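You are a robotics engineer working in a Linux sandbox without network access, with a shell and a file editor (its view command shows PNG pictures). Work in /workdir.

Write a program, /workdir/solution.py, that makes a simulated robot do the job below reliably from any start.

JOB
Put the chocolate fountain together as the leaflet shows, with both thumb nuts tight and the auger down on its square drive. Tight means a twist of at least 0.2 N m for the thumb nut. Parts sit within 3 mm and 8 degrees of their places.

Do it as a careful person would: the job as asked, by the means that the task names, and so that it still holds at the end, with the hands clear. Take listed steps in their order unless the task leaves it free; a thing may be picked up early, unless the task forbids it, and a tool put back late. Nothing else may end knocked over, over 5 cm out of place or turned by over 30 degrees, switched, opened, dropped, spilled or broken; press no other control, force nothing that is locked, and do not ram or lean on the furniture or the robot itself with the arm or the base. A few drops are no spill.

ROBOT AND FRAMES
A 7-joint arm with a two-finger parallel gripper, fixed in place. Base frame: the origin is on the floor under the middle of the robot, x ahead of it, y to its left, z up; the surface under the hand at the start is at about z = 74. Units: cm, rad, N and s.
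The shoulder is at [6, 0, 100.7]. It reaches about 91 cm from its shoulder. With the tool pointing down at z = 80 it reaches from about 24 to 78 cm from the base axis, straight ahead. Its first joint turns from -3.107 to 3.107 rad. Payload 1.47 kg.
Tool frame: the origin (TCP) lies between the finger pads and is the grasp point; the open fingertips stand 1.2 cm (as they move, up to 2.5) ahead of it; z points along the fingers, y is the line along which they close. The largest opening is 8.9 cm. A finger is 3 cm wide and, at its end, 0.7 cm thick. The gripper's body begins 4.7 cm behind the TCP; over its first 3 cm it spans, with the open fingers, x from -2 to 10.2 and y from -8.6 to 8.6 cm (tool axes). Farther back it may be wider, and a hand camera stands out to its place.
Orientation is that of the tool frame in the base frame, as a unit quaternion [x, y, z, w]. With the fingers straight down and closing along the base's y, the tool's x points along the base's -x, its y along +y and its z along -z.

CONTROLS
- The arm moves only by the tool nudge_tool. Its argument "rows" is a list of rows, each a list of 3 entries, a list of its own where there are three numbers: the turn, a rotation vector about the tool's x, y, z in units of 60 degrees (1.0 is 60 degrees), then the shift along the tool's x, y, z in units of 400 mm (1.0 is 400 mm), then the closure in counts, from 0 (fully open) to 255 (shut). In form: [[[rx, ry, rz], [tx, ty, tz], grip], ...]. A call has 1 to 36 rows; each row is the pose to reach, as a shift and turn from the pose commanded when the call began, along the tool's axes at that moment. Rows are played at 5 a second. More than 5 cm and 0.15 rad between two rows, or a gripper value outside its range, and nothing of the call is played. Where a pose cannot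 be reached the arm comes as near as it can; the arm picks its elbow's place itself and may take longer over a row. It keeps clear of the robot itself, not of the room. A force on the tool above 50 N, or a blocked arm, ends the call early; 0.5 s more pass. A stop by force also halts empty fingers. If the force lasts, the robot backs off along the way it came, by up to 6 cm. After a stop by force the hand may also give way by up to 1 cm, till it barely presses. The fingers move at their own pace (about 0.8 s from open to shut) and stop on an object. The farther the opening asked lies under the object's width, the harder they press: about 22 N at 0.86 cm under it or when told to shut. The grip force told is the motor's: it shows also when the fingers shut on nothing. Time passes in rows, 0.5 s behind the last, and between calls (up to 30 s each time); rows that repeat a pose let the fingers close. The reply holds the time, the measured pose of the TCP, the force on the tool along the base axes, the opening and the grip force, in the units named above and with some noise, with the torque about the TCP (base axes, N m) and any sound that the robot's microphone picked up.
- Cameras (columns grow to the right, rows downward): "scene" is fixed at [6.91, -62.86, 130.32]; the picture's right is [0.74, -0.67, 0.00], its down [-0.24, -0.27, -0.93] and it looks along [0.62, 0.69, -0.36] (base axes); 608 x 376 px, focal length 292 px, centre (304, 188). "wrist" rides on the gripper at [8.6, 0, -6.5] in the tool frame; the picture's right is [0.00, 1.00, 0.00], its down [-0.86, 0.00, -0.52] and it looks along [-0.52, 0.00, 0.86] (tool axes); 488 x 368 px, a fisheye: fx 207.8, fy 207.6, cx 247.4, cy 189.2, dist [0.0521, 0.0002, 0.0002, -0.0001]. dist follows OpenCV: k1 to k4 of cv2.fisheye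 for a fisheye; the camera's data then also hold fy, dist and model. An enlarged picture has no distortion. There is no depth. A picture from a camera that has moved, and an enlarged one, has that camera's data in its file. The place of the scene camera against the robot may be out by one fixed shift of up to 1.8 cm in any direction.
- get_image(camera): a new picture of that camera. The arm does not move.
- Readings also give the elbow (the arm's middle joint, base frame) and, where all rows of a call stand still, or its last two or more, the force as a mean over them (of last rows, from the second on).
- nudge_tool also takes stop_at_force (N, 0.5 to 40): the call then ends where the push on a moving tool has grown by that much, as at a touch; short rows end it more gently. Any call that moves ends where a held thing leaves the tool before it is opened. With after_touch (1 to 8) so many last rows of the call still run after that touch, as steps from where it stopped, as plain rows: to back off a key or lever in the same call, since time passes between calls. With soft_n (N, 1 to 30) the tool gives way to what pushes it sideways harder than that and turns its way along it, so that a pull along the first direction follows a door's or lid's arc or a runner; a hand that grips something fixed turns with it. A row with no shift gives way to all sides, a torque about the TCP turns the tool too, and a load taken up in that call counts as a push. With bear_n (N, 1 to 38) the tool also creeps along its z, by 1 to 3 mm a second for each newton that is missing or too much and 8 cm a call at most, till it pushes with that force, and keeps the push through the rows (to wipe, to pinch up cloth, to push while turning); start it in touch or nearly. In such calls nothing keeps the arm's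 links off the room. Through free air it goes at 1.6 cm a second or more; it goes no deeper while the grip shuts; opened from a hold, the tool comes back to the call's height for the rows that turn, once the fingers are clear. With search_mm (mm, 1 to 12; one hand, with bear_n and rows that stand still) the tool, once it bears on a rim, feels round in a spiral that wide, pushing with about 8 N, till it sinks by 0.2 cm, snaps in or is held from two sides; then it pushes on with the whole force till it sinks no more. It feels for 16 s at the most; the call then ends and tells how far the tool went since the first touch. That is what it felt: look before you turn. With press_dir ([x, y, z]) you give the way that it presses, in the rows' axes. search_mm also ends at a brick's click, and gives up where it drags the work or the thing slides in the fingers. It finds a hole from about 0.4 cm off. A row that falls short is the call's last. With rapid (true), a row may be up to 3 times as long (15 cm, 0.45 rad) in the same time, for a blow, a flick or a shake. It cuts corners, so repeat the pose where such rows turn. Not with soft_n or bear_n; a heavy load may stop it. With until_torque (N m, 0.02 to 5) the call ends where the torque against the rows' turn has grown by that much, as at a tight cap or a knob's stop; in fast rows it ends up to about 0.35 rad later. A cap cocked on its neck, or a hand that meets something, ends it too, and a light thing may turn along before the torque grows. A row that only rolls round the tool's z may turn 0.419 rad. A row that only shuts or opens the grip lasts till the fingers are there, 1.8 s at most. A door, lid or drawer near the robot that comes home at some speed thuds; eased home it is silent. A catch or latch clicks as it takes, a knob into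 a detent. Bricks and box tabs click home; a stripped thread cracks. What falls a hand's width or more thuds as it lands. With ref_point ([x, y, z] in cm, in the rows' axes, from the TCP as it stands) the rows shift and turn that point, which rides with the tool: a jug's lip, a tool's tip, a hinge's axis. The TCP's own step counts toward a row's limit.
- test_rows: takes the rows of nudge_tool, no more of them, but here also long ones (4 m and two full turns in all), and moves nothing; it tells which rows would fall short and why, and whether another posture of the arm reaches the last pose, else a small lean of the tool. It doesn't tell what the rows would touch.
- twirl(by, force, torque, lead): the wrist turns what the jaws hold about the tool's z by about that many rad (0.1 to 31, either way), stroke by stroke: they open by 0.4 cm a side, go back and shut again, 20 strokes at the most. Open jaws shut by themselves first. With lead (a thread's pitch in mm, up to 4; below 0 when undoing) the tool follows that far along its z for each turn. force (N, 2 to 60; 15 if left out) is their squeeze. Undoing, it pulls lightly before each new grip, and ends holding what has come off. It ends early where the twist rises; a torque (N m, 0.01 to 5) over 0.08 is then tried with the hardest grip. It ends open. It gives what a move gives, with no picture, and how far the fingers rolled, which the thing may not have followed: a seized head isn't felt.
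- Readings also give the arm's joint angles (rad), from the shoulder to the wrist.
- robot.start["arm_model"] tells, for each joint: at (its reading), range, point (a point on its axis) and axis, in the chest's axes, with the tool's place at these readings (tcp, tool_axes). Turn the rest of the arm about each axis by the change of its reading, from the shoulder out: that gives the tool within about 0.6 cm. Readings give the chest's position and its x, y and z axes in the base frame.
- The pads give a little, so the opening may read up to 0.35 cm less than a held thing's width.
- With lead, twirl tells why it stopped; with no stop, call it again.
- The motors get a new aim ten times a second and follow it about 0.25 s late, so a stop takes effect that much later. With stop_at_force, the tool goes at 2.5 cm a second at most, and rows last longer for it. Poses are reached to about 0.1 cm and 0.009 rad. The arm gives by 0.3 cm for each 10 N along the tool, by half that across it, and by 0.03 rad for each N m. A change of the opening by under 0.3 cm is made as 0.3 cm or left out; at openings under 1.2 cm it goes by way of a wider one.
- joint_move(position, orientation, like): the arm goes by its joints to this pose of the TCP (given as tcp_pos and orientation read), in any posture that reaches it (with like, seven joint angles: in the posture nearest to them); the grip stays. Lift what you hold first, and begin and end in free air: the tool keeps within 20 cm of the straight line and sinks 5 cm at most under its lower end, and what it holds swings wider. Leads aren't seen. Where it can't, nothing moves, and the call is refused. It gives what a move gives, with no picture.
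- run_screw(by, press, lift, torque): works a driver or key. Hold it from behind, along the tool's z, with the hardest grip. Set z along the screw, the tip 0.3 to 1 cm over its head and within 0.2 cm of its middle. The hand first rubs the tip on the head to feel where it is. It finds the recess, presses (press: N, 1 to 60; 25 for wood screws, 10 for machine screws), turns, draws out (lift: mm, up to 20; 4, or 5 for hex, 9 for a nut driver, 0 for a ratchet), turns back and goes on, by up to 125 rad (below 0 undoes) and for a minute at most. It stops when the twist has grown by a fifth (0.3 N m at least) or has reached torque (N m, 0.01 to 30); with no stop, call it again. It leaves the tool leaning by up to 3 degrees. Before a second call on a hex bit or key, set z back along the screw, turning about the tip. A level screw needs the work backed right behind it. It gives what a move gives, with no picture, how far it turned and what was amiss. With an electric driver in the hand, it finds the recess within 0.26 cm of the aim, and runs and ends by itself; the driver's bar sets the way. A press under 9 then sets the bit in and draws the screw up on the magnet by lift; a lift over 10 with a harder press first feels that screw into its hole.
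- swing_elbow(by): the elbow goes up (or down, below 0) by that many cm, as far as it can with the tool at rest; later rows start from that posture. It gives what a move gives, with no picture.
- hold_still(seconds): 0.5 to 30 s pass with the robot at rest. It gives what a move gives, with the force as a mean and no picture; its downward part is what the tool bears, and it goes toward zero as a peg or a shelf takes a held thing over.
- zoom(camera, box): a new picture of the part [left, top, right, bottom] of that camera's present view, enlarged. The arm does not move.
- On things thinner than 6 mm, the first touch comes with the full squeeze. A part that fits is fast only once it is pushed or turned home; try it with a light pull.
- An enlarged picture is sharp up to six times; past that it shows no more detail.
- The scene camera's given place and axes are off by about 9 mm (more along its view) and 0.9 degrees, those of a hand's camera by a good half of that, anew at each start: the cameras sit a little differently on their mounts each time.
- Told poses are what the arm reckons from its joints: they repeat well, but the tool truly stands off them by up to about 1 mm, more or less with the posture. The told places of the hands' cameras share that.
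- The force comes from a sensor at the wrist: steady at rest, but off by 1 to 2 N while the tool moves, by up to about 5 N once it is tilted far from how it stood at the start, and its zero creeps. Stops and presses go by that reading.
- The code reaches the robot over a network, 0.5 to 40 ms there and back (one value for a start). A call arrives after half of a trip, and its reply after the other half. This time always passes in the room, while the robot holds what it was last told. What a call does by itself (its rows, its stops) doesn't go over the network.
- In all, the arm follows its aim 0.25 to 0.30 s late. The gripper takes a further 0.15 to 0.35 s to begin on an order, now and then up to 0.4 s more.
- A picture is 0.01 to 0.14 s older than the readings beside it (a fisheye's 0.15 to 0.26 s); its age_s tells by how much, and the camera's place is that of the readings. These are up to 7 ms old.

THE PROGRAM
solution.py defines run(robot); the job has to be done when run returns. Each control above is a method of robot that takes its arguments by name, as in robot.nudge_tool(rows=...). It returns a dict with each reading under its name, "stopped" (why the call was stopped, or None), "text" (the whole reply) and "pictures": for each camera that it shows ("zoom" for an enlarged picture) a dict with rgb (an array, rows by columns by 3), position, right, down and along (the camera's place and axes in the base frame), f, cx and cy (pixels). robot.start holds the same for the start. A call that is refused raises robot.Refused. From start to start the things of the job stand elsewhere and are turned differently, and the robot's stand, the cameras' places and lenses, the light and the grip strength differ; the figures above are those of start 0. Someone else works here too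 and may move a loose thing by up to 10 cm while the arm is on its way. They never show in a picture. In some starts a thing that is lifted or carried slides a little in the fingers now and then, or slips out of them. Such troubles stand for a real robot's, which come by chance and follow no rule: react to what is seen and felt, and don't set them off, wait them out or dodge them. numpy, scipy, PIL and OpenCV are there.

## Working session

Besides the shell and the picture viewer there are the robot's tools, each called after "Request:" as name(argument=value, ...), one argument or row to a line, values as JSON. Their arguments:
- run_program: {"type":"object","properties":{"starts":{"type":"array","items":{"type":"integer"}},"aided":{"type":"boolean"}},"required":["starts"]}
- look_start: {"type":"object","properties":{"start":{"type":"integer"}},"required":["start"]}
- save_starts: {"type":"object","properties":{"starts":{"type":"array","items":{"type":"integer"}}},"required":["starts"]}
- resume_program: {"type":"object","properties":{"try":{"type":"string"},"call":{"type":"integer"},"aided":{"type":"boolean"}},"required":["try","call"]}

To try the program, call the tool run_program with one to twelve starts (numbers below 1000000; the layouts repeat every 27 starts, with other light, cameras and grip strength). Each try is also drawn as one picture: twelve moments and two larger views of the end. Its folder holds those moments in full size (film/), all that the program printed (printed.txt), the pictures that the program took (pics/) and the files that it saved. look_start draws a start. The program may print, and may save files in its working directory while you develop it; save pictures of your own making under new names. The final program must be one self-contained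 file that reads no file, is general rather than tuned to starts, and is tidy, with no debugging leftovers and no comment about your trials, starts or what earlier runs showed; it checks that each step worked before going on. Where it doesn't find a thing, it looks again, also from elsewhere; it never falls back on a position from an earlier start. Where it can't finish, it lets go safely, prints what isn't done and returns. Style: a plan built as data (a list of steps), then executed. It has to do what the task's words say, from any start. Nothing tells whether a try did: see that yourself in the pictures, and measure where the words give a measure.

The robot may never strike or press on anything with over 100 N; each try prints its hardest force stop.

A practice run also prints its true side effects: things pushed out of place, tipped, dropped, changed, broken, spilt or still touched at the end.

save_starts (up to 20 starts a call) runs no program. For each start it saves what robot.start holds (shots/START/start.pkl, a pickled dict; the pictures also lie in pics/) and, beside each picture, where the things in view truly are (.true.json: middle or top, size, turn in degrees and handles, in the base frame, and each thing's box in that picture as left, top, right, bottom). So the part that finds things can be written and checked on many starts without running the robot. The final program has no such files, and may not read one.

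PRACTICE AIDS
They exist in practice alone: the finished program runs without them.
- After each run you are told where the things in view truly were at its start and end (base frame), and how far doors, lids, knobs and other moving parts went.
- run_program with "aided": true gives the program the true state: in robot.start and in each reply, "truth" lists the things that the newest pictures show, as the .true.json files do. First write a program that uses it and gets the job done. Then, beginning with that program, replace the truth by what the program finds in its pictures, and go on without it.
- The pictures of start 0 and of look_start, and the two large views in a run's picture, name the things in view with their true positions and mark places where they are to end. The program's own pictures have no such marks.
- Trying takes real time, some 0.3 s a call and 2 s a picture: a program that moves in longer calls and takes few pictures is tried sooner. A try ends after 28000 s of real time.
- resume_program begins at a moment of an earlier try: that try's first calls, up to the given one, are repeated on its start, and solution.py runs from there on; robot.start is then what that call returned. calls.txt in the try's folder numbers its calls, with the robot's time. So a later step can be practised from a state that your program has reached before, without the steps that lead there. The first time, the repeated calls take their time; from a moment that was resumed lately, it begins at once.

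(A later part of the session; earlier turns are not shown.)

```bash
cd /workdir; cat src/g_job.py
```

```text
# ---------------------------------------------------------------- the job

ATTEMPTS = 8
NUT_TRAVEL = 0.6     # from resting on the thread to tight
NUT_TORQUE = 0.3     # N m
NUT_LEAD = 1.0       # mm
NUT_STROKES = 50     # at the most


class Guide(NamedTuple):
    """The member of the fountain that a part is threaded onto."""
    kind: Kind
    tip: float       # its height over the base's foot
    gap: float       # the part is lined up so far above it


class Step(NamedTuple):
    action: Callable
    kind: Kind
    guide: Guide
    height: float    # of the seat over the base's foot
    x: float = 0.0   # along the line of the studs


class Job:
    """The skills that the plan calls on; each raises Setback if its check fails."""

    def __init__(self, robot):
        self.troubles = (Setback, robot.Refused)
        self.arm = Arm(robot)
        self.scene = Scene(robot, self.arm)
        self.transfer = None    # the one under way
        self.hold = None        # its part, in the tool frame
        self.trail = []         # the stances by which that part came
        self.exit = []          # stances that lead the hand up into free air

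    def perform(self, step):
        """Does the step, with a fresh look over the table after each setback; False if it cannot."""
        expected = [posed(step.kind, np.array([step.x, 0, height]), yaw * DEG)
                    for height in np.arange(step.height - NUT_TRAVEL * (step.kind is NUT), step.guide.tip, 0.3)
                    for yaw in range(0, step.kind.period or 1, 90)]
        for attempt in range(ATTEMPTS):
            try:
                self.withdraw()
                if attempt or not self.scene.loose:
                    self.scene.survey(expected)
                step.action(self, step)
                return True
            except self.troubles as trouble:
                print(f"{step.kind.name}: {trouble}")
                note("SETBACK", step.kind.name, trouble, self.arm.reply["clock"])  #D
        return False

    def put_on(self, step):
        self.count_as_fitted(self.bring(step), step.height, step.x)

    def screw_on(self, step):
        nut = self.bring(step)
        self.tighten(nut, step.height - NUT_TRAVEL)
        self.count_as_fitted(nut, step.height - NUT_TRAVEL, step.x)

    def count_as_fitted(self, part, height, x):
        fountain = self.scene.fountain
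        note("FITTED", part.kind.name, part.foot - fountain.at(height, x))  #D
        if abs(part.foot - fountain.at(height, x)).max() > 0.5:
            raise Setback("it is not down on its seat")
        self.scene.loose.remove(part)
        fountain.fitted.append(posed(part.kind, np.array([x, 0, height]), part.yaw - fountain.yaw))

    def bring(self, step):
        """Moves a part, at once or by way of free spots, until it is seen on the step's seat."""
        fountain = self.scene.fountain
        for _ in range(5):
            goal = Thing(step.kind, fountain.at(step.height, step.x), fountain.axes)
            parts = sorted((thing for thing in self.scene.loose if thing.kind is step.kind),
                           key=lambda thing: norm(thing.foot - goal.foot))
            if not parts:
                raise Setback("it is nowhere to be seen")
            if norm(parts[0].foot - goal.foot) < 0.9 and parts[0].upright:
                return parts[0]
            part, transfer, end = self.choose(parts, goal, TABLE + step.guide.tip + step.guide.gap)
            self.take(part, transfer)
            self.carry()
            if end is goal:
                self.insert(step)
            else:
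                self.set_down()
            self.release(end.foot[2])
        raise Setback("it could not be brought to its seat")

    def choose(self, parts, goal, lined_up):
        """One of the parts, or else a part in their way, with its transfer and where that ends."""
        for part in parts:
            planner = self.scene.planner(part)
            poses = [replace(part), part.inverted()] if part.kind is SPACER else [part]
            for pose in sorted(poses, key=lambda pose: pose.tilt):
                move = planner.next_move(pose, goal, lined_up)
                if move:
                    part.foot, part.axes = pose.foot, pose.axes
                    return part, *move
        for other in sorted(self.scene.loose, key=lambda thing: gaps(parts[0].middle, thing.tubes()).min())[1:4]:
            planner = self.scene.planner(other)
            for stop in planner.stopovers(other) if other.kind.grip else ():
                transfer = norm(stop.foot - parts[0].foot) > 18 and planner.transfer(other, stop)
                if transfer:
                    return other, transfer, stop
        raise Setback("there is no way to take it")

    def approach(self, way, opening):
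        """Comes down the way as far as the hovering stance."""
        self.withdraw()
        self.arm.swing_to(at_height(way[2], TRAVEL_HEIGHT))
        self.arm.grip(opening)
        self.exit = list(way[:0:-1])
        self.arm.move(way[1], way[2], stop_at_force=10)

    def take(self, part, transfer):
        arm, way = self.arm, transfer.way
        self.approach(way, transfer.opening)
        before = replace(part)
        tag("hover", part.kind)  #D
        self.scene.confirm(part)
        self.scene.loose.remove(part)
        part.foot = np.append(part.foot[:2], before.foot[2])
        turn = wrap(part.bearing - before.bearing, np.pi / 2)
        way[2:, :3] = part.middle + (way[2:, :3] - before.middle) @ rotation(-turn * UP)
        way[2:, 3] += turn
        if any(arm.feel(stance, 4) for stance in way[2:]):
            note("TOUCH", arm.tcp - way[-1, :3])  #D
            if norm(arm.tcp - way[-1, :3]) > 0.3:
                raise Setback("the hand met something on its way down")
            arm.move(shifted(arm.stance, 0.4 * UP))
        self.transfer, self.trail = transfer, [arm.stance]
        if not self.grips():
            raise Setback("the fingers did not close on it")
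        self.hold = part.within(arm.tcp, arm.axes)
        self.hold.foot[1] = 0

    def grips(self):
        """Shuts the fingers; True if they stop at the width of the part."""
        self.arm.grip(0)
        note("width", self.arm.opening - self.transfer.width)  #D
        return -0.5 < self.arm.opening - self.transfer.width < 0.4

    def carry(self):
        for stance in (self.transfer.way[-2], *self.transfer.crossing):
            if norm(stance - self.arm.stance) > 0.1:
                self.arm.move(stance, step=0.75 if len(self.trail) == 1 else 2.5)
                self.trail.append(stance)
        self.exit = []

    def measure(self, step):
        """Looks at the held part and its guide; gives the stances that take it to the tip and to the seat."""
        arm, scene, fountain = self.arm, self.scene, self.scene.fountain
        part = self.hold.carried(arm.tcp, arm.axes)
        tag("measure", part.kind)  #D
        views = scene.look(*closeups(part), ([fountain.at(step.guide.tip - 0.5, step.x)], 7.5 if part.kind.keys else 3))
        scene.track_fountain(views, part)
        members = fountain.members()
        guide = next(member for member in members if member.kind is step.guide.kind)
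        floor = guide.foot[2] - fountain.foot[2]
        seen = settle_held(part, views, members)
        settle_guide(guide, views, [*members, part])
        note(TAG[0], seen, match(guide, views, [*members, part]), match(fountain, views, [part]), "moved", part.foot - self.hold.carried(arm.tcp, arm.axes).foot, "tilt", part.tilt / DEG, "err", error(part), "guide", error(guide, step.guide.tip - floor, step.x))  #D
        if seen < 0.7 * SEEN:
            raise Setback("it is not seen between the fingers")
        self.hold = part.within(arm.tcp, arm.axes)
        heading, pitch = arm.stance[3], slant(self.hold)
        if part.kind.keys:
            heading += wrap(guide.yaw - self.hold.carried(arm.tcp, arm.aim_axes).yaw, 2 * np.pi / part.kind.keys)
        return [stance_at(guide.at(height - floor, step.x), self.hold.foot, heading, pitch)
                for height in (step.guide.tip, step.height)]

    def insert(self, step):
        """Lines the part up over its guide and lowers it onto its seat."""
        arm = self.arm
        for _ in range(3):
            for _ in range(3):
                tip, seat = self.measure(step)
                ready = shifted(tip, step.guide.gap * UP)
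                if (abs(ready - arm.stance) < [0.5, 0.5, 1, 0.03, 0.03]).all():
                    break
                arm.move(ready, stop_at_force=6)
            if self.lower(step, tip, seat):
                return
            arm.move(shifted(arm.stance, (ready[2] - arm.stance[2]) * UP), stop_at_force=15)
        raise Setback("it does not go down onto its seat")

    def lower(self, step, tip, seat):
        """True if the part gets down. Where it stops short it is looked at, pushed, and then felt into place."""
        arm = self.arm

        def short():
            return arm.tcp[2] - seat[2] > min(0.6, 0.4 * (step.guide.tip - step.height))

        for stance, force, pace in ((shifted(tip, 0.7 * UP), 4, 0.4), (shifted(tip, -UP), 3, 0.2),
                                    (shifted(seat, -0.6 * UP), 4, 0.4)):
            if arm.feel(stance, force, pace):
                break
        note("left", step.kind.name, arm.tcp[2] - seat[2])  #D
        if short():
            _, seat = self.measure(step)
        for force, search in ((8, {}), (5, {"search_mm": 4})):
            if short(): note("BLOCKED", arm.tcp - seat[:3])  #D
            if short() and norm((arm.tcp - seat[:3])[:2]) < 0.6:
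                arm.bear_down(force, **search)
                if short():
                    arm.feel(shifted(arm.stance, (seat[2] - 0.6 - arm.stance[2]) * UP), 4)
        return not short()

    def set_down(self):
        place = self.transfer.place
        self.arm.move(shifted(place, 5 * UP), stop_at_force=10)
        self.arm.feel(shifted(place, -UP), 3, 0.25)
        note("set down", self.arm.tcp - place[:3])  #D

    def release(self, ground):
        """Lets go of the part where it rests, draws back and checks that it stays."""
        arm = self.arm
        held = self.hold.carried(arm.tcp, arm.axes)
        arm.grip(self.transfer.opening)
        self.exit = way_out(arm.stance, self.transfer.way[0, 2], held.upright)
        self.transfer = None
        arm.move(self.exit[0], step=1.5)
        if held.upright:
            part = posed(held.kind, np.append(held.foot[:2], ground), held.yaw)
            self.scene.loose.append(part)
            tag("done", part.kind)  #D
            self.scene.confirm(part)
        else:
            self.withdraw()
            self.scene.survey()

    def tighten(self, nut, height):
        """Screws the nut down to that height, until it takes the torque."""
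        arm, scene, opening = self.arm, self.scene, NUT.grip.width + FINGER_ROOMS[0]
        nearly_down = TABLE + height + 0.2
        target = posed(NUT, np.append(nut.foot[:2], nearly_down))
        heading = scene.planner(nut).twirl_heading(target)
        self.approach(way_down(grasp_stance(target, NUT.grip, heading, 0), TRAVEL_HEIGHT), opening)
        tag("loose", NUT)  #D
        scene.confirm(nut)
        grasp = grasp_stance(posed(NUT, np.append(nut.foot[:2], nearly_down)), NUT.grip, heading, 0)
        if arm.feel(grasp, 4):
            raise Setback("the hand met something on its way down")
        for _ in range(NUT_STROKES):
            if arm.twirl(STROKE, NUT_TORQUE, NUT_LEAD):
                break
            arm.move(grasp)
        else:
            raise Setback("it does not get tight")
        note("strokes", _ + 1)  #D
        arm.grip(opening)
        arm.move(shifted(arm.stance, HOVER * UP), step=1.5)
        nut.foot = np.append(nut.foot[:2], scene.fountain.at(height)[2])
        tag("tight", NUT)  #D
        scene.confirm(nut)

    def withdraw(self):
        """Puts a held part back where it came from and takes the hand up into free air."""
        arm = self.arm
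        if self.transfer:
            with suppress(*self.troubles):
                if len(self.trail) > 1 and self.grips():
                    arm.move(*self.trail[:0:-1], stop_at_force=15)
                    self.exit = list(self.transfer.way[:0:-1])
                    arm.feel(self.trail[0], 4)
            arm.grip(max(self.transfer.opening, arm.opening + 1))
            self.transfer = None
        path = [arm.stance] + [stance for stance in self.exit if stance[2] > arm.stance[2] + 0.5]
        if path[-1][2] < TRAVEL_HEIGHT:
            path.append(at_height(path[-1], TRAVEL_HEIGHT))
        if len(path) > 1 and not arm.play(route(path)):
            arm.raise_elbow()
            raise Setback("the hand was stopped on its way up")
        self.exit = []


STUD = Guide(BASE, tip=9.1, gap=2.1)
DRIVE = Guide(BASE, tip=8.6, gap=3.1)
AUGER_TOP = Guide(AUGER, tip=27.2, gap=4.0)
COLUMN_TOP = Guide(COLUMN, tip=26.0, gap=8.2)

PLAN = [
    Step(Job.put_on, BRACKET, STUD, height=7.4),
    Step(Job.screw_on, NUT, STUD, height=8.5, x=6),
    Step(Job.screw_on, NUT, STUD, height=8.5, x=-6),
    Step(Job.put_on, AUGER, DRIVE, height=7.4),
    Step(Job.put_on, COLUMN, AUGER_TOP, height=9.0),
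    Step(Job.put_on, LARGE_TIER, COLUMN_TOP, height=12.6),
    Step(Job.put_on, SPACER, COLUMN_TOP, height=15.4),
    Step(Job.put_on, MEDIUM_TIER, COLUMN_TOP, height=17.2),
    Step(Job.put_on, SPACER, COLUMN_TOP, height=20.0),
    Step(Job.put_on, SMALL_TIER, COLUMN_TOP, height=21.8),
    Step(Job.put_on, CROWN, COLUMN_TOP, height=24.8),
]


def run(robot):
    job = Job(robot)
    remaining = list(PLAN)
    while remaining and job.perform(remaining[0]):
        remaining.pop(0)
    with suppress(*job.troubles):
        job.withdraw()
    print("Not fitted: " + ", ".join(step.kind.name for step in remaining) if remaining else "The fountain is assembled.")
```

```bash
cd /workdir; cat src/c1_vision.py src/c2_hunt.py
```

```text
# ---------------------------------------------------------------- seeing

GRAIN = 0.1          # the spacing of trial places


def fingertip(opening):
    """How far the fingertips stand ahead of the TCP."""
    return np.sqrt(5.5 ** 2 - (opening / 2 - 0.89) ** 2) - 3.0


def sample(image, pixels):
    """The image's values at a two-dimensional array of pixel positions."""
    return cv2.remap(image, pixels.astype(np.float32), None, cv2.INTER_LINEAR)


class View:
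    """A picture of the wrist camera, with where the camera and the hand were."""

    def __init__(self, picture, tcp, tool, opening):
        self.picture, self.tcp, self.tool, self.opening = picture, tcp, tool, opening
        self.told_eye = np.array(picture["position"], float)
        self.told_axes = Rotation.from_matrix(
            np.stack([picture["right"], picture["down"], picture["along"]], 1)).as_matrix()
        self.eye, self.axes = self.told_eye, self.told_axes
        self.fisheye = picture.get("model") == "fisheye"
        self.size = np.array(picture["rgb"].shape[1::-1])

    def smoothed(self, blur):
        """The roots of the pixel values, which are about equally noisy in light and shade."""
        return cv2.GaussianBlur(np.sqrt(self.picture["rgb"] + np.float32(4), dtype=np.float32), (0, 0), blur)

    @lru_cache(maxsize=16)
    def slopes(self, blur):
        """The smoothed picture's slopes to the right and downward, in thousandths."""
        smooth = self.smoothed(blur)
        return [cv2.Sobel(smooth, -1, x, 1 - x, scale=125 * np.sqrt(blur)).round().astype(np.int16) for x in (1, 0)]

    def correct(self, mount):
        """Allows for the shift and turn by which the camera sits off its told place."""
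        self.eye = self.told_eye + self.told_axes @ mount[:3]
        self.axes = self.told_axes @ rotation(mount[3:])
        return self

    def pixels(self, rays):
        """Where directions, given in the camera's axes, show in the picture."""
        lens = self.picture
        if self.fisheye:
            aside = norm(rays[..., :2]) + 1e-9
            angle = np.arctan2(aside, rays[..., 2])
            scale = angle * np.polyval([*lens["dist"][::-1], 1], angle ** 2) / aside
        else:
            scale = 1 / rays[..., 2].clip(1e-3)
        return rays[..., :2] * scale[..., None] * [lens["f"], lens.get("fy", lens["f"])] + [lens["cx"], lens["cy"]]

    def project(self, points):
        return self.pixels((points - self.eye) @ self.axes)

    def scale(self, point):
        """Pixels per cm at that point."""
        return self.picture["f"] / norm(point - self.eye)

    def sees(self, points, screens=()):
        """Which points lie in the picture, and neither behind the hand nor behind one of the screens."""
        rays, pixels = points - self.eye, self.project(points)
        shown = ((pixels > 4) & (pixels < self.size - 5)).all(-1) & (rays @ self.axes[:, 2] > 0.5 * norm(rays))
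        half, tip = self.opening / 2, fingertip(self.opening)
        boxes = np.array([[(-1.6, half - 0.05, tip - 5.5), (1.6, half + 1.4, tip + 0.1)],
                          [(-1.9, half - 0.4, -7), (1.9, half + 3.8, tip - 4.4)],
                          [(-2.4, 0, -9), (2.4, 5.4, -4.5)]])
        boxes = np.vstack([boxes, boxes * [1, -1, 1]]) - (self.eye - self.tcp) @ self.tool
        crossings = boxes[:, :, None] / (rays @ self.tool + 1e-9)
        enters, leaves = crossings.min(1).max(-1), crossings.max(1).min(-1)
        shown &= ~((enters < leaves) & (enters < 1) & (leaves > 0)).any(0)
        for screen in screens:
            shown[shown] = ~screen.hides(points[shown], self.eye)
        return shown

    def trace(self, thing, others=()):
        """The thing's edge points in sight, the edges' normals in the picture, and the pixels
        by which each point moves along its normal for a shift of 1 cm along x, y and z."""
        points, directions = thing.outline(self.eye, others)
        shown = np.flatnonzero(self.sees(points))
        rays = points[shown] - self.eye
        cells = np.round(rays / norm(rays)[:, None] * norm(thing.middle - self.eye) / 0.25)
        shown = shown[np.unique(cells, axis=0, return_index=True)[1]]    # thins out crowded points
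        points, directions = points[shown], directions[shown]
        rates = (self.project(points[:, None] + 0.01 * np.eye(3)) - self.project(points)[:, None]) / 0.01
        along = np.einsum("ni,nij->nj", directions, rates)
        normals = along[:, ::-1] * [1, -1] / (norm(along)[:, None] + 1e-9)
        return points, normals, np.einsum("nij,nj->ni", rates, normals)

    def contrast(self, pixels, normals, blur):
        """The colour's slope across and along edges with these normals."""
        blur = 0.8 * 1.5 ** max(0, round(np.log(blur / 0.8) / np.log(1.5)))
        right, down = (sample(slope, pixels) / 1000 for slope in self.slopes(blur))
        x, y = normals[..., :1], normals[..., 1:]
        return norm(right * x + down * y), norm(right * y - down * x)

    def evidence(self, points, normals, blur):
        """From -1 to 1: whether the picture has edges with these normals at the points."""
        across, along = self.contrast(self.project(points), normals, blur)
        return (across ** 2 - along ** 2) / (across ** 2 + along ** 2 + FAINT ** 2)

    def nearest_edges(self, points, normals, reach):
        """How many pixels along its normal an edge lies from each point, and how sure that is."""
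        step = max(0.5, reach / 8)
        offsets = np.arange(-np.ceil(reach / step) - 1, np.ceil(reach / step) + 2) * step
        across, along = self.contrast(self.project(points)[:, None] + offsets[:, None] * normals[:, None],
                                      normals[:, None], step * 1.5)
        before, here, after = across[:, :-2], across[:, 1:-1], across[:, 2:]
        quality = here / (here + FAINT) * ((here > 2 * along[:, 1:-1]) & (here >= before) & (here >= after))
        best = np.arange(len(points)), np.argmax(quality * np.exp(-(offsets[1:-1] / reach) ** 2), 1)
        between = (after - before)[best] / (2 * here - before - after)[best].clip(1e-6)
        return offsets[1:-1][best[1]] + step / 2 * between.clip(-1, 1), quality[best] ** 2


def on_table(thing, spread=0.5, rise=0.03):
    """The twists, one standard deviation each, that a thing on a level support can make."""
    turn = 0.1 if thing.kind.period or thing.aslant else 1e-6
    return np.diag([spread, spread, rise, 0, 0, turn])[[0, 1, 2, 5]]


def match(thing, views, others=()):
    """The mean evidence for the thing's edges; little of it in sight counts as little evidence."""
    total, count = 0.0, 15
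    for view in views:
        points, normals, _ = view.trace(thing, others)
        if len(points):
            total += view.evidence(points[None], normals, 0.025 * view.scale(thing.middle)).sum()
            count += len(points)
    return total / count


def scan(thing, views, twists, grain, others=()):
    """Those of the twists, best first and well apart, that suit the pictures; `grain` is their spacing."""
    turns, scores = rotation(twists[:, 3:]).swapaxes(1, 2), np.zeros(len(twists))
    for view in views:
        points, normals, _ = view.trace(thing, others)
        for batch in np.array_split(np.arange(len(twists)), len(twists) // 200 + 1) if len(points) else ():
            moved = (points - thing.foot) @ turns[batch] + thing.foot + twists[batch, None, :3]
            scores[batch] += view.evidence(moved, normals, 0.4 * grain * view.scale(thing.middle)).sum(1)
    twists = twists[np.argsort(0.01 * norm(twists) - scores)]
    while len(twists):
        yield twists[0]
        twists = twists[norm((twists - twists[0]) * np.repeat([1, thing.kind.size], 3)) > 3.5 * grain]


def lattice(twists, *steps):
    """All sums of the twists, each taken so many times as its list of steps says."""
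    return np.stack(np.meshgrid(*steps), -1).reshape(-1, len(steps)) @ np.array(twists)


def spin(thing, views, others=(), step=4):
    """Turns the thing about its own axis to where it suits the pictures best."""
    turned = [replace(thing, axes=thing.axes @ rotation(angle * DEG * UP))
              for angle in range(0, thing.kind.period, step)]
    others = [other for other in others if other is not thing]
    thing.axes = max(turned, key=lambda trial: match(trial, views, others)).axes


def fit(freedoms, views, reaches, others=(), mount=None):
    """Draws the things' outlines onto the pictures' edges, looking `reaches` cm round them in turn.

    `freedoms` gives for each thing the twists that it can make. A `mount` is improved along with them.
    """
    ends = np.cumsum([6] + [len(twists) for twists in freedoms.values()])
    state = np.zeros(ends[-1])
    if mount is not None:
        state[:6] = mount / MOUNT_SPREAD
    for reach in reaches:
        matrix, vector = np.eye(len(state)), -state
        for (thing, twists), first, last in zip(freedoms.items(), ends, ends[1:]):
            for view in views:
                points, normals, rates = view.trace(thing, others)
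                if not len(points):
                    continue
                scale = view.scale(points.mean(0))
                pixels = max(2.0, reach * scale)
                offsets, weights = view.nearest_edges(points, normals, pixels)
                weights /= (1 + (3 * offsets / pixels) ** 2) * (1 + (0.04 * scale) ** 2)
                rows = np.zeros((len(points), len(state)))
                rows[:, first:last] = np.hstack([rates, np.cross(points - thing.foot, rates)]) @ twists.T
                if mount is not None:
                    rows[:, :6] = -MOUNT_SPREAD * np.hstack([rates @ view.axes,
                                                             np.cross(points - view.eye, rates) @ view.axes])
                matrix += rows.T @ (rows * weights[:, None])
                vector += rows.T @ (weights * offsets)
        change = np.linalg.solve(matrix, vector)
        state += change
        for (thing, twists), first, last in zip(freedoms.items(), ends, ends[1:]):
            thing.displace(change[first:last] @ twists)
        if mount is not None:
            mount[:] = state[:6] * MOUNT_SPREAD
            for view in views:
                view.correct(mount)


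class EdgeMap:
    """The edges of several views, laid on level planes over the table.

    A cell holds a complex number: twice the bearing of the edge's normal, and how far the views agree.
    """

    def __init__(self, views, cell, screens=()):
        self.views, self.cell, self.screens = views, cell, screens
        blocks = np.ceil(WORK_SIZE / cell / 6).astype(int)
        self.shape = 6 * blocks
        self.nodes = np.dstack([*(np.indices(blocks) * 6 + 2.5) * cell, np.zeros(blocks)]) + [*WORK_CORNER, 0]
        self.layers = {}

    def spread(self, values):
        return cv2.resize(values.astype(np.float32), None, fx=6, fy=6)

    def layer(self, z):
        """The real and the imaginary parts of the cells at this height, in hundredths."""
        if z not in self.layers:
            nodes = self.nodes + z * UP
            total, weights = np.zeros(self.shape, np.complex64), np.float32(0.6)
            for view in self.views:
                shown = view.sees(nodes.reshape(-1, 3), self.screens)
                steepness = (view.eye[2] - z) / norm(view.eye - nodes)
                weight = self.spread(shown.reshape(steepness.shape) * steepness ** 2)
                blur = max(0.5, 0.4 * self.cell * view.picture["f"] / abs(view.eye[2] - z))
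                plane = sample(view.smoothed(blur), self.spread(view.project(nodes)))
                slope = (cv2.Sobel(plane, -1, 0, 1) + 1j * cv2.Sobel(plane, -1, 1, 0)) / 8
                total += weight * (slope ** 2).sum(2) / ((abs(slope) ** 2).sum(2) + (2 * FAINT) ** 2)
                weights = weights + weight
            self.layers[z] = np.int8(np.round(np.array([total.real, total.imag]) * 100 / weights))
        return self.layers[z]

    def scores(self, thing):
        """The mean evidence for the thing, posed as it is, with its foot over each cell."""
        points, directions = thing.outline(thing.middle + 60 * UP)
        flat = abs(directions[:, 2]) < 0.9
        points, directions = points[flat], directions[flat]
        cells = np.round((points[:, :2] - thing.foot[:2]) / self.cell).astype(int)
        heights = np.round(points[:, 2] / self.cell / 2) * self.cell * 2
        phases = -np.exp(2j * np.arctan2(directions[:, 1], directions[:, 0]))
        half = abs(cells).max()
        total = np.zeros(self.shape, np.float32)
        for z in np.unique(heights):
            kernel = np.zeros((2 * half + 1, 2 * half + 1), np.complex64)
            np.add.at(kernel, tuple((cells[heights == z] + half).T), phases[heights == z])
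            for layer, part in zip(self.layer(z), (kernel.real, kernel.imag)):
                total += cv2.filter2D(np.float32(layer), -1, part, borderType=cv2.BORDER_CONSTANT)
        return total / (100 * len(points))

    def candidates(self, kind):
        """The likeliest things of this kind, best first, that stand upright on the table."""
        yaws = np.arange(0, (kind is not BASE) * kind.period * DEG + 1e-3, 1.5 * self.cell / kind.radius)
        poses = [posed(kind, TABLE * UP, yaw) for yaw in yaws]
        best, which = np.full(self.shape, -1.0), np.zeros(self.shape, int)
        for index, scores in enumerate(map(self.scores, poses)):
            which[scores > best] = index
            best = np.maximum(best, scores)
        peaks = np.argwhere(best == maximum_filter(best, 7))
        for i, j in peaks[np.argsort(-best[tuple(peaks.T)])]:
            thing = poses[which[i, j]]
            yield replace(thing, foot=np.append(WORK_CORNER + self.cell * np.array([i, j]), thing.foot[2]))


def posed(kind, point, yaw=0.0, lying=False):
    """The kind, upright or on its side, with its middle over the point."""
    axes = Rotation.from_euler("ZY", [yaw, kind.side.tilt * DEG if lying else 0]).as_matrix()
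    lift = kind.side.lift if lying else 0
    return Thing(kind, point + lift * UP - axes[:, 2] * [1, 1, 0] * kind.height / 2, axes)


def settle(thing, views, twists, trials, others, starts=1):
    """Fits the thing from where it is and from the best of the trial twists; gives the best match."""
    others = [other for other in others if other is not thing]
    rated = []
    for twist in (np.zeros(6), *islice(scan(thing, views, trials, GRAIN, others), starts)):
        trial = replace(thing)
        trial.displace(twist)
        for reaches in ((0.3, 0.25, 0.2, 0.2, 0.15), (0.15, 0.12, 0.1, 0.08, 0.06)):
            fit({trial: twists}, views, reaches, others)
        rated.append((match(trial, views, others) - 0.02 * twist.any(), trial))
    score, best = max(rated, key=lambda rating: rating[0])
    thing.foot, thing.axes = best.foot, best.axes
    return score


def level_shifts(span):
    steps = np.arange(-span, span + 0.01, GRAIN)
    return lattice(np.eye(6)[:2], steps, steps)


def settle_resting(thing, views, others, span=0.8):
    """Finds a thing that rests within `span` of where it is thought to be."""
    return settle(thing, views, on_table(thing, rise=0.06), level_shifts(span), others)


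def settle_guide(thing, views, others):
    """Finds a member of the fountain, which may lean a little in its seat."""
    lean = 0 if thing.kind is BASE else 0.007
    return settle(thing, views, np.diag([0.07, 0.07, 0.07, lean, lean, 0.02]), level_shifts(0.5), others)


def settle_held(thing, views, others):
    """Finds a held part, which may have slid down and swung between the pads."""
    kind, across = thing.kind, views[0].tool[:, 1]
    pivot = views[0].tcp + views[0].tool[:, 2] * 1.5
    ahead, down, aside = (np.append(way, [0, 0, 0]) for way in (np.cross(across, UP), -UP, across))
    swing, sway = (np.append(np.cross(axis, thing.foot - pivot), axis) for axis in (across, np.cross(across, UP)))
    turn = np.append([0, 0, 0], thing.axes[:, 2]) * (kind.period > 0)
    lever = max(kind.radius, norm(thing.foot - pivot))
    trials = lattice([down, ahead, swing, turn],
                     np.arange(-0.6, min(3.5, kind.height - kind.grip.depth), GRAIN), np.arange(-3, 4) * 1.3 * GRAIN,
                     np.arange(-7, 8) * 1.3 * GRAIN / lever, np.arange(-6, 7, 1.5) * DEG if kind is BRACKET else [0])
    twists = np.array([0.3 * down, 0.15 * ahead, 0.15 * aside, 0.02 * swing, 0.005 * sway, 0.03 * turn])
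    return settle(thing, views, twists, trials, others, starts=5)


# ---------------------------------------------------------------- seeing what has fallen

CHANGED = 0.7        # the share of pictures from which a place counts as changed
RANDOM = np.random.default_rng(0)


class Changes:
    """Where in the space over the table something has come or gone between two sets of like pictures."""

    def __init__(self, before, after, screens):
        self.low = np.append(WORK_CORNER, TABLE + 0.5)
        cells = np.moveaxis(np.indices([*WORK_SIZE, 30]), 0, -1) + self.low
        changed, count = np.zeros(cells.shape[:3]), np.ones(cells.shape[:3])
        for old, new in zip(before, after):
            old_image, new_image = old.smoothed(1), new.smoothed(1)
            gain = np.median(new_image / old_image, (0, 1))
            difference = norm(new_image - gain * old_image).clip(max=1) ** 2
            for z in range(cells.shape[2]):
                shown = new.sees(cells[:, :, z].reshape(-1, 3), screens).reshape(cells.shape[:2])
                changed[:, :, z] += shown * sample(difference, new.project(cells[:, :, z]))
                count[:, :, z] += shown
        self.share = changed / count
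        self.places = cells[self.share > CHANGED]

    def at(self, points):
        """In what share of the pictures that show each point it has changed."""
        return map_coordinates(self.share, (points - self.low).T, order=1, mode="nearest").T


@lru_cache
def aspects(kind):
    """Directions all round the kind's middle and, for each, some edge points that show and their directions."""
    thing = Thing(kind, -kind.height / 2 * UP, np.eye(3))
    heights = np.linspace(-1, 1, 300)[:, None]
    sides = np.sqrt(1 - heights ** 2) * level(2.4 * np.arange(300)) + heights * UP
    outlines = [np.array(thing.outline(40 * side)) for side in sides]
    return sides, np.float32([lines[:, np.linspace(0, lines.shape[1] - 1, 60, dtype=int)] for lines in outlines])


def rate_poses(kind, middles, axes, views, blur):
    """Roughly what `match` gives, for many poses at once."""
    sides, outlines = aspects(kind)
    total, count = np.zeros(len(middles)), 30
    for view in views:
        lines = outlines[(np.einsum("ni,nij->nj", view.eye - middles, axes) @ sides.T).argmax(1)]
        points, directions = lines.swapaxes(0, 1) @ axes.swapaxes(1, 2)
        points += middles[:, None]
        pixels = view.project(points)
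        along = view.project(points + 0.01 * directions) - pixels
        normals = along[..., ::-1] * [1, -1] / (norm(along)[..., None] + 1e-9)
        shown = view.sees(middles)
        total += shown * view.evidence(points, normals, blur * view.scale(middles).mean()).sum(1)
        count += shown * 60
    return total / count


def evolve(kind, middles, axes, rate, sizes):
    """Improves the poses by trial. After each round only so many of the best, unlike each other, are kept."""
    scores = rate(middles, axes)
    for size, trials in zip([*sizes, None], [12] * len(sizes) + [0]):
        order = np.argsort(-scores)
        niches = np.round(np.hstack([middles, 2 * axes[:, :, 2], axes[:, :, 0] * (kind.period > 0)]))
        best = order[np.sort(np.unique(niches[order], axis=0, return_index=True)[1])[:size]]
        middles, axes, scores = middles[best], axes[best], scores[best]
        for _ in range(trials):
            steps = RANDOM.normal(size=(len(best), 6)) * np.exp(RANDOM.uniform(-3.5, 0, (len(best), 6)))
            new_middles = middles + np.einsum("nij,nj->ni", axes, steps[:, :3])
            new_axes = axes @ rotation(1.5 * steps[:, 3:] / [kind.size, kind.size, kind.radius])
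            new_scores = rate(new_middles, new_axes)
            better = new_scores > scores
            middles[better], axes[better], scores[better] = new_middles[better], new_axes[better], new_scores[better]
    return middles, axes


def sharpen(kind, middles, axes, views, prior):
    """The things, best first, that come of drawing the poses onto the pictures' edges."""
    for blur, sizes in ((0.22, (800, 500, 300, 200)), (0.15, (150, 100, 100, 60)), (0.1, (60, 40, 20, 20))):
        def rate(*poses):
            return prior(*poses) + rate_poses(kind, *poses, views, blur)
        middles, axes = evolve(kind, middles, axes, rate, sizes)
    return [Thing(kind, middle - frame[:, 2] * kind.height / 2, frame) for middle, frame in zip(middles, axes)]


def hunt(kind, places, changes, views):
    """The likeliest poses, of any slant, of a thing that has newly come to one of the places."""
    skin = aspects(kind)[1][::30, 0, ::7].reshape(-1, 3)

    def prior(middles, axes):
        points = middles[:, None] + skin @ axes.swapaxes(1, 2)
        return changes.at(points).clip(max=CHANGED).mean(1) - (TABLE - 0.2 - points[..., 2].min(1)).clip(0) / 5

    batches = []
    for _ in range(10):
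        middles = RANDOM.choice(places, 2000) + RANDOM.uniform(-0.5, 0.5, (2000, 3))
        axes = Rotation.random(2000, RANDOM).as_matrix()
        if kind.size > 4.5:
            middles, axes = evolve(kind, middles, axes, prior, (400, 200, 200))
        best = np.argsort(-prior(middles, axes) - rate_poses(kind, middles, axes, views, 0.3))[:80]
        batches.append((middles[best], axes[best]))
    return sharpen(kind, *map(np.vstack, zip(*batches)), views, prior)


def reorient(thing, views):
    """The likeliest poses of a thing whose middle is known better than its turn."""
    axes = thing.axes @ Rotation.concatenate([Rotation.create_group("D24"), Rotation.random(500, RANDOM)]).as_matrix()
    middles = thing.middle + RANDOM.normal(0, 0.2, (len(axes), 3))
    return sharpen(thing.kind, middles, axes, views, lambda middles, _: -(norm(middles - thing.middle) / 6) ** 4)


def settle_fallen(thing, views, others):
    """Finds a thing that may have any slant. One that hardly leans is taken to stand upright."""
    turns = 0.3 / np.array([thing.kind.size, thing.kind.size, thing.kind.radius]) * [1, 1, thing.kind.period > 0]
    twists = block_diag(0.3 * np.eye(3), (thing.axes * turns).T)
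    score = settle(thing, views, twists, level_shifts(0), others, starts=0)
    if abs(thing.axes[2, 2]) > np.cos(0.25 / thing.kind.size):
        middle = thing.middle
        thing.axes = rotation(np.cross(thing.axes[:, 2], UP) * np.sign(thing.axes[2, 2])) @ thing.axes
        thing.foot = thing.foot + middle - thing.middle
    return score
```

```bash
cd /workdir; cat src/d_arm.py; cat dev/dbg.py dev/drops.py dev/mc.py dev/replay.py dev/ed.py; ls; ls runs* 2>/dev/null | head -30
```

```text
# ---------------------------------------------------------------- the arm

def tool_axes(stance):
    angles = np.stack([stance[..., 3], -stance[..., 4]], -1)
    return Rotation.from_euler("ZY", angles).as_matrix() * [-1, 1, -1]


def shifted(stance, shift):
    return stance + np.append(shift, [0, 0])


def to_polar(stance):
    """[radius, bearing, z, swing, pitch] about the shoulder; the last joint ends at swing 0."""
    x, y, _ = stance[:3] - SHOULDER
    bearing = np.arctan2(y, x)
    return np.array([np.hypot(x, y), bearing, stance[2], (stance[3] - bearing) % (2 * np.pi), stance[4]])


def from_polar(polar):
    radius, bearing, z, swing, pitch = np.transpose(polar)
    return np.stack([SHOULDER[0] + radius * np.cos(bearing), radius * np.sin(bearing), z,
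                     bearing + swing, pitch], -1)


def route(stances, step=3.0, turn=0.12):
    """Closely spaced stances from the first (left out) through the others, on arcs round the shoulder."""
    path = []
    for start, end in zip(stances, stances[1:]):
        a, b = to_polar(start), to_polar(end)
        d = b - a
        length = norm([d[0], d[1] * max(a[0], b[0]), d[2]])
        count = int(max(length / step, np.hypot(d[1] + d[3], d[4]) / turn)) + 1
        path.append(from_polar(a + np.outer(np.arange(1, count + 1) / count, d)))
    return np.vstack(path)


def stretch(stance):
    """The distance from the shoulder to the wrist joint."""
    x, y, z = (SHOULDER - stance[:3]) @ tool_axes(stance)
    return np.hypot(np.hypot(x, y) - 7.6, z + 24.7)


def at_height(stance, z):
    """The stance taken to this height, and as far in or out as the arm's reach demands."""
    polar = to_polar(stance)
    polar[0], polar[2] = max(polar[0], 30), z
    while stretch(from_polar(polar)) > 62 and polar[0] > 30:
        polar[0] -= 0.5
    return from_polar(polar)


class Kinematics:
    """The arm's joints, for many postures at once."""

    def __init__(self, start):
        model = start["arm_model"]
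        chest, origin = np.array(start["chest axes"], float), np.array(start["chest position"], float)
        self.rest = np.array(model["at"])
        self.low, self.high = np.array(model["range"]).T
        self.points = np.array(model["point"]) @ chest + origin
        self.axes = np.array(model["axis"]) @ chest
        self.tcp = np.array(model["tcp"]) @ chest + origin
        self.tool = (np.array(model["tool_axes"]) @ chest).T

    def forward(self, joints):
        """The TCP, the tool's axes, and a point and the axis of each joint."""
        turn, shift = np.tile(np.eye(3), (len(joints), 1, 1)), np.zeros(3)
        points, axes = [], []
        for point, axis, angle in zip(self.points, self.axes, (joints - self.rest).T):
            points.append(turn @ point + shift)
            axes.append(turn @ axis)
            turn = turn @ rotation(np.outer(angle, axis))
            shift = points[-1] - turn @ point
        return turn @ self.tcp + shift, turn @ self.tool, np.stack(points, 1), np.stack(axes, 1)

    def solve(self, stances):
        """Elbow-up postures for the stances, and whether each one gets there."""
        polar = np.array([to_polar(s) for s in stances])
        joints = np.tile([0, 0, 0, 1.7, 0, 1.3, 0], (len(stances), 1))
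        joints[:, 0], joints[:, 6] = polar[:, 1], np.clip(np.pi - polar[:, 3], -2.9, 2.9)
        wanted = tool_axes(stances)
        for i in range(32):
            tcp, tool, points, axes = self.forward(joints)
            error = np.hstack([(stances[:, :3] - tcp) / 30,
                               Rotation.from_matrix(wanted @ tool.swapaxes(1, 2)).as_rotvec()])
            columns = np.concatenate([np.cross(axes, tcp[:, None] - points) / 30, axes], 2)
            inverse = columns @ np.linalg.inv(columns.swapaxes(1, 2) @ columns + 2e-3 * np.eye(6))
            ease = np.zeros_like(joints)
            if i < 24:
                ease = np.clip(joints, self.low + 0.4, self.high - 0.4) - joints
                ease[:, 2] -= 0.2 * joints[:, 2] * np.abs(np.sin(joints[:, 1]))
            change = ease + np.einsum("nij,nj->ni", inverse, error - np.einsum("nij,ni->nj", columns, ease))
            change *= 0.4 / np.abs(change).max(1, keepdims=True).clip(0.4)
            joints = np.clip(joints + change, self.low + 0.1, self.high - 0.1)
        return joints, norm(error) < 0.003


class Arm:
    """Moves the hand and keeps track of the pose that was last commanded."""

    def __init__(self, robot):
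        self.robot = robot
        self.kinematics = Kinematics(robot.start)
        self.reply = robot.start
        self.closure = 0
        self.adopt()

    @property
    def tcp(self):
        return np.array(self.reply["tcp_pos"], float)

    @property
    def axes(self):
        return Rotation.from_quat(self.reply["orientation"]).as_matrix()

    @property
    def opening(self):
        return self.reply["grip_width"]

    def adopt(self):
        """Takes the measured pose for the commanded one."""
        self.aim_axes = self.axes
        heading = np.arctan2(-self.aim_axes[0, 1], self.aim_axes[1, 1])
        pitch = np.arctan2(self.aim_axes[:, 2] @ level(heading), -self.aim_axes[2, 2])
        self.stance = np.append(self.tcp, [heading, pitch])

    def aim(self, stance):
        self.stance, self.aim_axes = stance, tool_axes(stance)

    def rows(self, path):
        turns = Rotation.from_matrix(self.aim_axes.T @ tool_axes(path)).as_rotvec() / (60 * DEG)
        shifts = (path[:, :3] - self.stance[:3]) @ self.aim_axes / 40
        return [[turn.tolist(), shift.tolist(), self.closure] for turn, shift in zip(turns, shifts)]

    def play(self, path, **options):
        """Follows the path; False if it was stopped on the way."""
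        for part in np.array_split(path, (len(path) + 23) // 24):
            start = self.stance
            self.reply = self.robot.nudge_tool(rows=self.rows(part), **options)
            reason = self.reply["stopped"] or ""
            if reason or norm(self.tcp - part[-1, :3]) > 0.5:
                if "stop_at_force" not in options or options["stop_at_force"] > 5 or not reason: note("STOP", reason, (self.tcp - part[-1, :3]).round(2), self.reply["wrist_force"], self.tcp)  #D
                self.adopt()
                if "left the tool" in reason:
                    raise Setback("it slipped out of the fingers")
                if "on the row's line" in reason:
                    line = route([start, *part], 0.02, 0.002)
                    self.aim(line[np.argmin(norm(line[:, :3] - self.tcp) + norm(wrap(line - self.stance)[:, 3:]) * 5)])
                return False
            self.aim(part[-1])
        return True

    def move(self, *stances, step=3.0, **options):
        """Goes through the stances in free air and comes to rest."""
        path = route([self.stance, *stances], step)
        if not self.play(np.vstack([path, path[[-1, -1]]]), **options):
            raise Setback("the hand was stopped on its way")

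    def feel(self, stance, force, step=0.4):
        """Goes slowly to the stance; True if something was touched first."""
        return not self.play(route([self.stance, stance], step, 0.04), stop_at_force=force)

    def swing_to(self, stance):
        """Goes by the joints to a stance in free air, with the elbow up."""
        joints, _ = self.kinematics.solve(stance[None])
        try:
            self.reply = self.robot.joint_move(
                position=stance[:3].tolist(), like=joints[0].tolist(),
                orientation=Rotation.from_matrix(tool_axes(stance)).as_quat().tolist())
        except self.robot.Refused:
            note("REFUSED joint_move", to_polar(stance).round(2))  #D
            self.move(stance)
            return
        if self.reply["stopped"] or norm(self.tcp - stance[:3]) > 0.5:
            self.adopt()
            raise Setback("the arm was stopped on its way")
        self.aim(stance)

    def grip(self, opening):
        self.closure = int(np.clip(round(255 * (1 - opening / FULL_OPENING)), 0, 255))
        self.play(np.tile(self.stance, (6, 1)))

    def bear_down(self, force, **options):
        """Presses straight down where the hand stands."""
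        self.reply = self.robot.nudge_tool(rows=self.rows(np.tile(self.stance, (4, 1))), bear_n=force,
                                           press_dir=(-self.aim_axes[2]).tolist(), **options)
        note("BEAR", options, str(self.reply["stopped"])[17:60], (self.tcp - self.stance[:3]).round(2), self.reply["wrist_force"])  #D
        self.adopt()

    def raise_elbow(self):
        self.reply = self.robot.swing_elbow(by=20)
        self.adopt()

    def twirl(self, angle, torque, lead):
        """Gives what stands between the fingers one stroke of screwing; True if it takes the torque."""
        self.reply = self.robot.twirl(by=angle, force=15, torque=torque, lead=lead)
        reason = self.reply["stopped"]
        if reason: note("twirl", reason[:70], self.tcp - self.stance[:3])  #D
        self.adopt()
        if reason and "torque asked for" not in reason:
            raise Setback(reason)
        return bool(reason)



import pickle, traceback, time
np.set_printoptions(precision=2, suppress=True, linewidth=200)
NOTES, LOG, TAG, TRUTH = [], [], [""], []
NAMES={'fountain base':BASE,'column bracket':BRACKET,'thumb nut':NUT,'white auger':AUGER,'steel column':COLUMN,'large tier':LARGE_TIER,'medium tier':MEDIUM_TIER,'small tier':SMALL_TIER,'black spacer':SPACER,'steel crown':CROWN,'silver trophy':TROPHY,'auger holder':HOLDER,'fountain leaflet':LEAFLET}
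def note(*a): NOTES.append(" ".join(f"{x:.2f}" if isinstance(x, (float, np.floating)) else str(x) for x in a))
def tag(s, kind=None): TAG[0] = s + (" " + kind.name if kind else ""); TRUTH.clear(); TAG.append(0)
def record(scene, r, key):
    pic = dict(r['pictures'][key]); pic['png'] = cv2.imencode('.png', pic.pop('rgb'))[1]
    if 'tcp_pos' in r and norm(r['tcp_pos'] - scene.arm.tcp) > .04: note("CREEP", r['tcp_pos'] - scene.arm.tcp)
    TRUTH.extend(r.get('truth') or [])
    LOG.append(dict(tag=TAG[0], n=len(TAG), pic=pic, tcp=scene.arm.reply['tcp_pos'], quat=scene.arm.reply['orientation'], w=scene.arm.opening, truth=r.get('truth'), mount=scene.mount.copy(),
        known=[(t.kind.name, t.foot.copy(), t.axes.copy()) for t in scene.things], fitted=[(t.kind.name, t.foot, t.axes) for t in scene.fountain.fitted], hold=JOB[0].hold and (JOB[0].hold.kind.name, JOB[0].hold.foot.copy(), JOB[0].hold.axes)))
def error(thing, h=None, x=0):
    c = [t for t in TRUTH if NAMES.get(t['name']) is thing.kind]
    if not c or thing.kind is LEAFLET: return ""
    t = min(c, key=lambda t: norm(t['centre'] - thing.middle))
    yaw = wrap(thing.yaw - t['yaw'] * DEG, np.pi / 2) / DEG * (thing.kind.period > 0)
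    d = thing.middle - t['centre']
    if h is not None: d = thing.at(h, x) - (np.append(t['centre'][:2], t['foot_top_z'][0] + h) + x * level(thing.yaw - yaw * DEG))
    elif thing.kind is BASE: d[2] = thing.foot[2] - 74
    return f"{d} y{yaw:.1f} t{t['tilt']}"
JOB = []
_init = Job.__init__
def init(self, robot): JOB.append(self); _init(self, robot)
Job.__init__ = init
def hook(job): pass
MOVES = []
class Proxy:
    def __init__(s, r): s.r = r; s.start = r.start; s.Refused = r.Refused; s.n = 0
    def __getattr__(s, name):
        def call(**k):
            s.n += 1
            try: r = getattr(s.r, name)(**k)
            except s.Refused as e: note("REFUSED", s.n, name, e); raise
            if 'tcp_pos' in r:
                MOVES.append(f"{s.n} {name} {r['clock']} {TAG[0]} {r['tcp_pos']} q{r['joint angles']} F{r['wrist_force']} w{r['grip_width']} {extra(r)}")
                if 'out of reach' in r['text'] or abs(r['joint angles'][2] * np.sin(r['joint angles'][1])) > .6: note("POSTURE", MOVES[-1])
            return r
        return call
_run = run
def run(robot):
    t0 = time.process_time()
    try: _run(Proxy(robot))
    except Exception: note(traceback.format_exc()); print(traceback.format_exc()[-300:])
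    open('moves.txt', 'w').write("\n".join(MOVES) + "\n")
    import resource; note("cpu", time.process_time() - t0, resource.getrusage(0).ru_maxrss // 1024, "MB")
    open('notes.txt', 'w').write("\n".join(NOTES) + "\n")
    for i in range(0, len(LOG), 40): pickle.dump(LOG[i:i+40], open(f'log{i//40:02d}.pkl', 'wb'))
def extra(r): return [l for l in r['text'].split('\n') if l.split(':')[0] not in ('clock','tcp_pos','orientation','wrist_force','wrist_torque','grip_width','gripper_force','joint angles','elbow','chest position','chest axes','mean force',"joints allow a turn about the tool's z of")]
# practice only: lets parts fall on purpose, to exercise the recovery
DROPPED = set()
_carry = Job.carry
def carry(job):
    arm, kind, n = job.arm, job.hold.kind, len(job.scene.fountain.fitted)
    rs = np.random.RandomState(int(arm.robot.start['tcp_pos'][0] * 1000) + n)
    if n in DROPPED or rs.rand() > .45: return _carry(job)
    DROPPED.add(n)
    way, over = job.transfer.way, job.transfer.over
    arm.move(way[-2], step=.75)
    path = route([arm.stance, *way[-3::-1], at_height(over, over[2]), over], 3)
    i = int(len(path) * rs.uniform(.3, 1)); j = max(1, i - 6)
    arm.play(path[:j])
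    part = np.vstack([path[j:i + 2], path[[min(i + 1, len(path) - 1)] * 4]]); rows = arm.rows(part)
    for r in rows[max(0, i - j - 3):]: r[2] = arm.closure = int(255 * (1 - (job.transfer.width + .8) / FULL_OPENING))
    arm.reply = arm.robot.nudge_tool(rows=rows); arm.adopt()
    note("DROP", kind.name, job.hold.carried(path[i - 1, :3], tool_axes(path[i - 1])).foot - job.scene.fountain.foot)
    job.exit = []; job.transfer = None
    raise Setback("practice drop")
Job.carry = carry
from h import *
import h
R17=['017_start%d'%i for i in (0,1,2,4,5,7,13,15)]+['012_start%d'%i for i in (3,10,12)]
def scene(r,n):
    e=pickle.load(open(f'/workdir/runs/{r}/log00.pkl','rb'))[21]
    S=Scene(None,None); S.fountain.foot,S.fountain.axes=e['known'][0][1:]
    S.loose=[Thing(KN[k],f,a) for k,f,a in e['known'][1:]]; S.spots=S.spots_among_things()
    for s in PLAN[:n+1]:
        p=next(t for t in S.loose if t.kind is s.kind); S.loose.remove(p)
    S.fountain.fitted=[posed(s.kind,np.array([s.x,0,s.height])) for s in PLAN[:n]]
    return S,p
KIN=Kinematics(pickle.load(open(glob.glob('/workdir/shots/*/start.pkl')[0],'rb')))
def one(a):
    n,i,where=a; rs=np.random.RandomState(i+100*n); S,p0=scene(R17[i%len(R17)],n); s=PLAN[n]; k=s.kind; F=S.fountain
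    for _ in range(3000):
        tilt=rs.choice([0,k.side.tilt,k.side.tilt,180 if k.side.by_foot else k.side.tilt]) if k.side else 0
        if k is AUGER: tilt=90
        if where=='table':
            u=rs.rand(); c=np.append((p0.foot*u+F.foot*(1-u))[:2]+rs.randn(2)*8,TABLE)
            if c[0]<F.foot[0]-19: continue
        else: c=F.at(7.4)+np.append(rs.uniform(-8,8,2),0)
        p=posed(k,c,rs.uniform(0,6.3),tilt*DEG,90*DEG*(60<tilt<120)); t=p.tubes(); o=S.obstacles()
        if where=='bowl':
            o=o[(o[:,5]>TABLE+7.6)]
            if norm((c-F.foot)[:2])>8.6-k.radius*.8: continue
        if (gaps(np.c_[t[:,:2],(t[:,4]+t[:,5])/2],o)>t[:,3:4]*.95).all(): break
    else: return None
    S.loose.append(p); J=Job.__new__(Job); J.scene=S; J.arm=type('A',(),{'kinematics':KIN}); t0=time.time(); hops=''
    goal=Thing(k,F.at(s.height,s.x),F.axes)
    try:
        _,tr,end=J.choose([p],goal,TABLE+s.guide.tip+s.guide.gap); hops='g' if end is goal else 'l' if end.lying else 'u'
    except Setback: hops='X'
    return k.name,int(tilt),hops,time.time()-t0,i,round(float(norm((p.middle-F.foot)[:2]))),round(float(norm((p.middle-SHOULDER)[:2])))
if __name__=='__main__':
    for n in eval(sys.argv[2]):
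        O=[o for o in pmap(one,[(n,i,sys.argv[1]) for i in range(int(sys.argv[3]))]) if o]
        if O: print(n,O[0][0],dict(sorted(Counter(f'{o[1]}{o[2]}' for o in O).items())),'tmax %.0f'%max(o[3] for o in O),[(o[1],)+o[4:] for o in O if o[2]=='X'],flush=True)
from h import *
import resource, cProfile, pstats
def tag(*a): pass
def record(*a): pass
def error(t):
    c=[x for x in T if x.kind is t.kind]
    return min((t.foot-x.foot for x in c),key=norm).round(2) if c else ''
def note(*a): print(*a, '| %.0fs %dMB'%(time.process_time(),resource.getrusage(0).ru_maxrss/1024))
import h; h.tag,h.record,h.error,h.note=tag,record,error,note
run_=sys.argv[1]
g=[e for e in pickle.load(open(f'/workdir/runs/{run_}/log00.pkl','rb'))][:20]
for e in g: e['pic']['rgb']=cv2.imdecode(e['pic'].pop('png'),1)
g=[e for e in g if e['tag']=='survey']; T=truths(g)
class A:
    def grip(s,x): pass
S=Scene(None,A())
parts=[g[:8],g[8:]]
S.tour=lambda *a:[view(e,S.mount) for e in parts.pop(0)]
note('start',[e['pic']['rgb'].shape for e in g[7:11]])
if len(sys.argv)>2:
    cProfile.run('S.survey([])','/tmp/p'); pstats.Stats('/tmp/p').sort_stats('cumtime').print_stats(25)
else: S.survey([])
def sub(f,a,b):
    f='/workdir/'+f; s=open(f).read(); assert s.count(a)==1,(f,a,s.count(a)); open(f,'w').write(s.replace(a,b))
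B,V,H,D,E,F,G=['src/'+x+'.py' for x in 'b_shapes c1_vision c2_hunt d_arm e_plan f_scene g_job'.split()]
A='src/a_head.py'
def cut(f,a,b,new):
    t=open('/workdir/'+f).read(); i=t.index(a); j=t.index(b,i) if b else len(t); open('/workdir/'+f,'w').write(t[:i]+new+t[j:])
dev
pics
runs
shots
solution.py
src
start0
002_start2
003_start0
004_start0
005_start3
006_start0
007_start0
008_start0
009_start0
010_start1
010_start2
011_start10
011_start11
011_start12
011_start13
011_start14
011_start3
011_start4
011_start5
011_start6
011_start7
011_start8
011_start9
012_start10
012_start12
012_start2
012_start3
013_start2
014_start2
015_start2
016_start0
```

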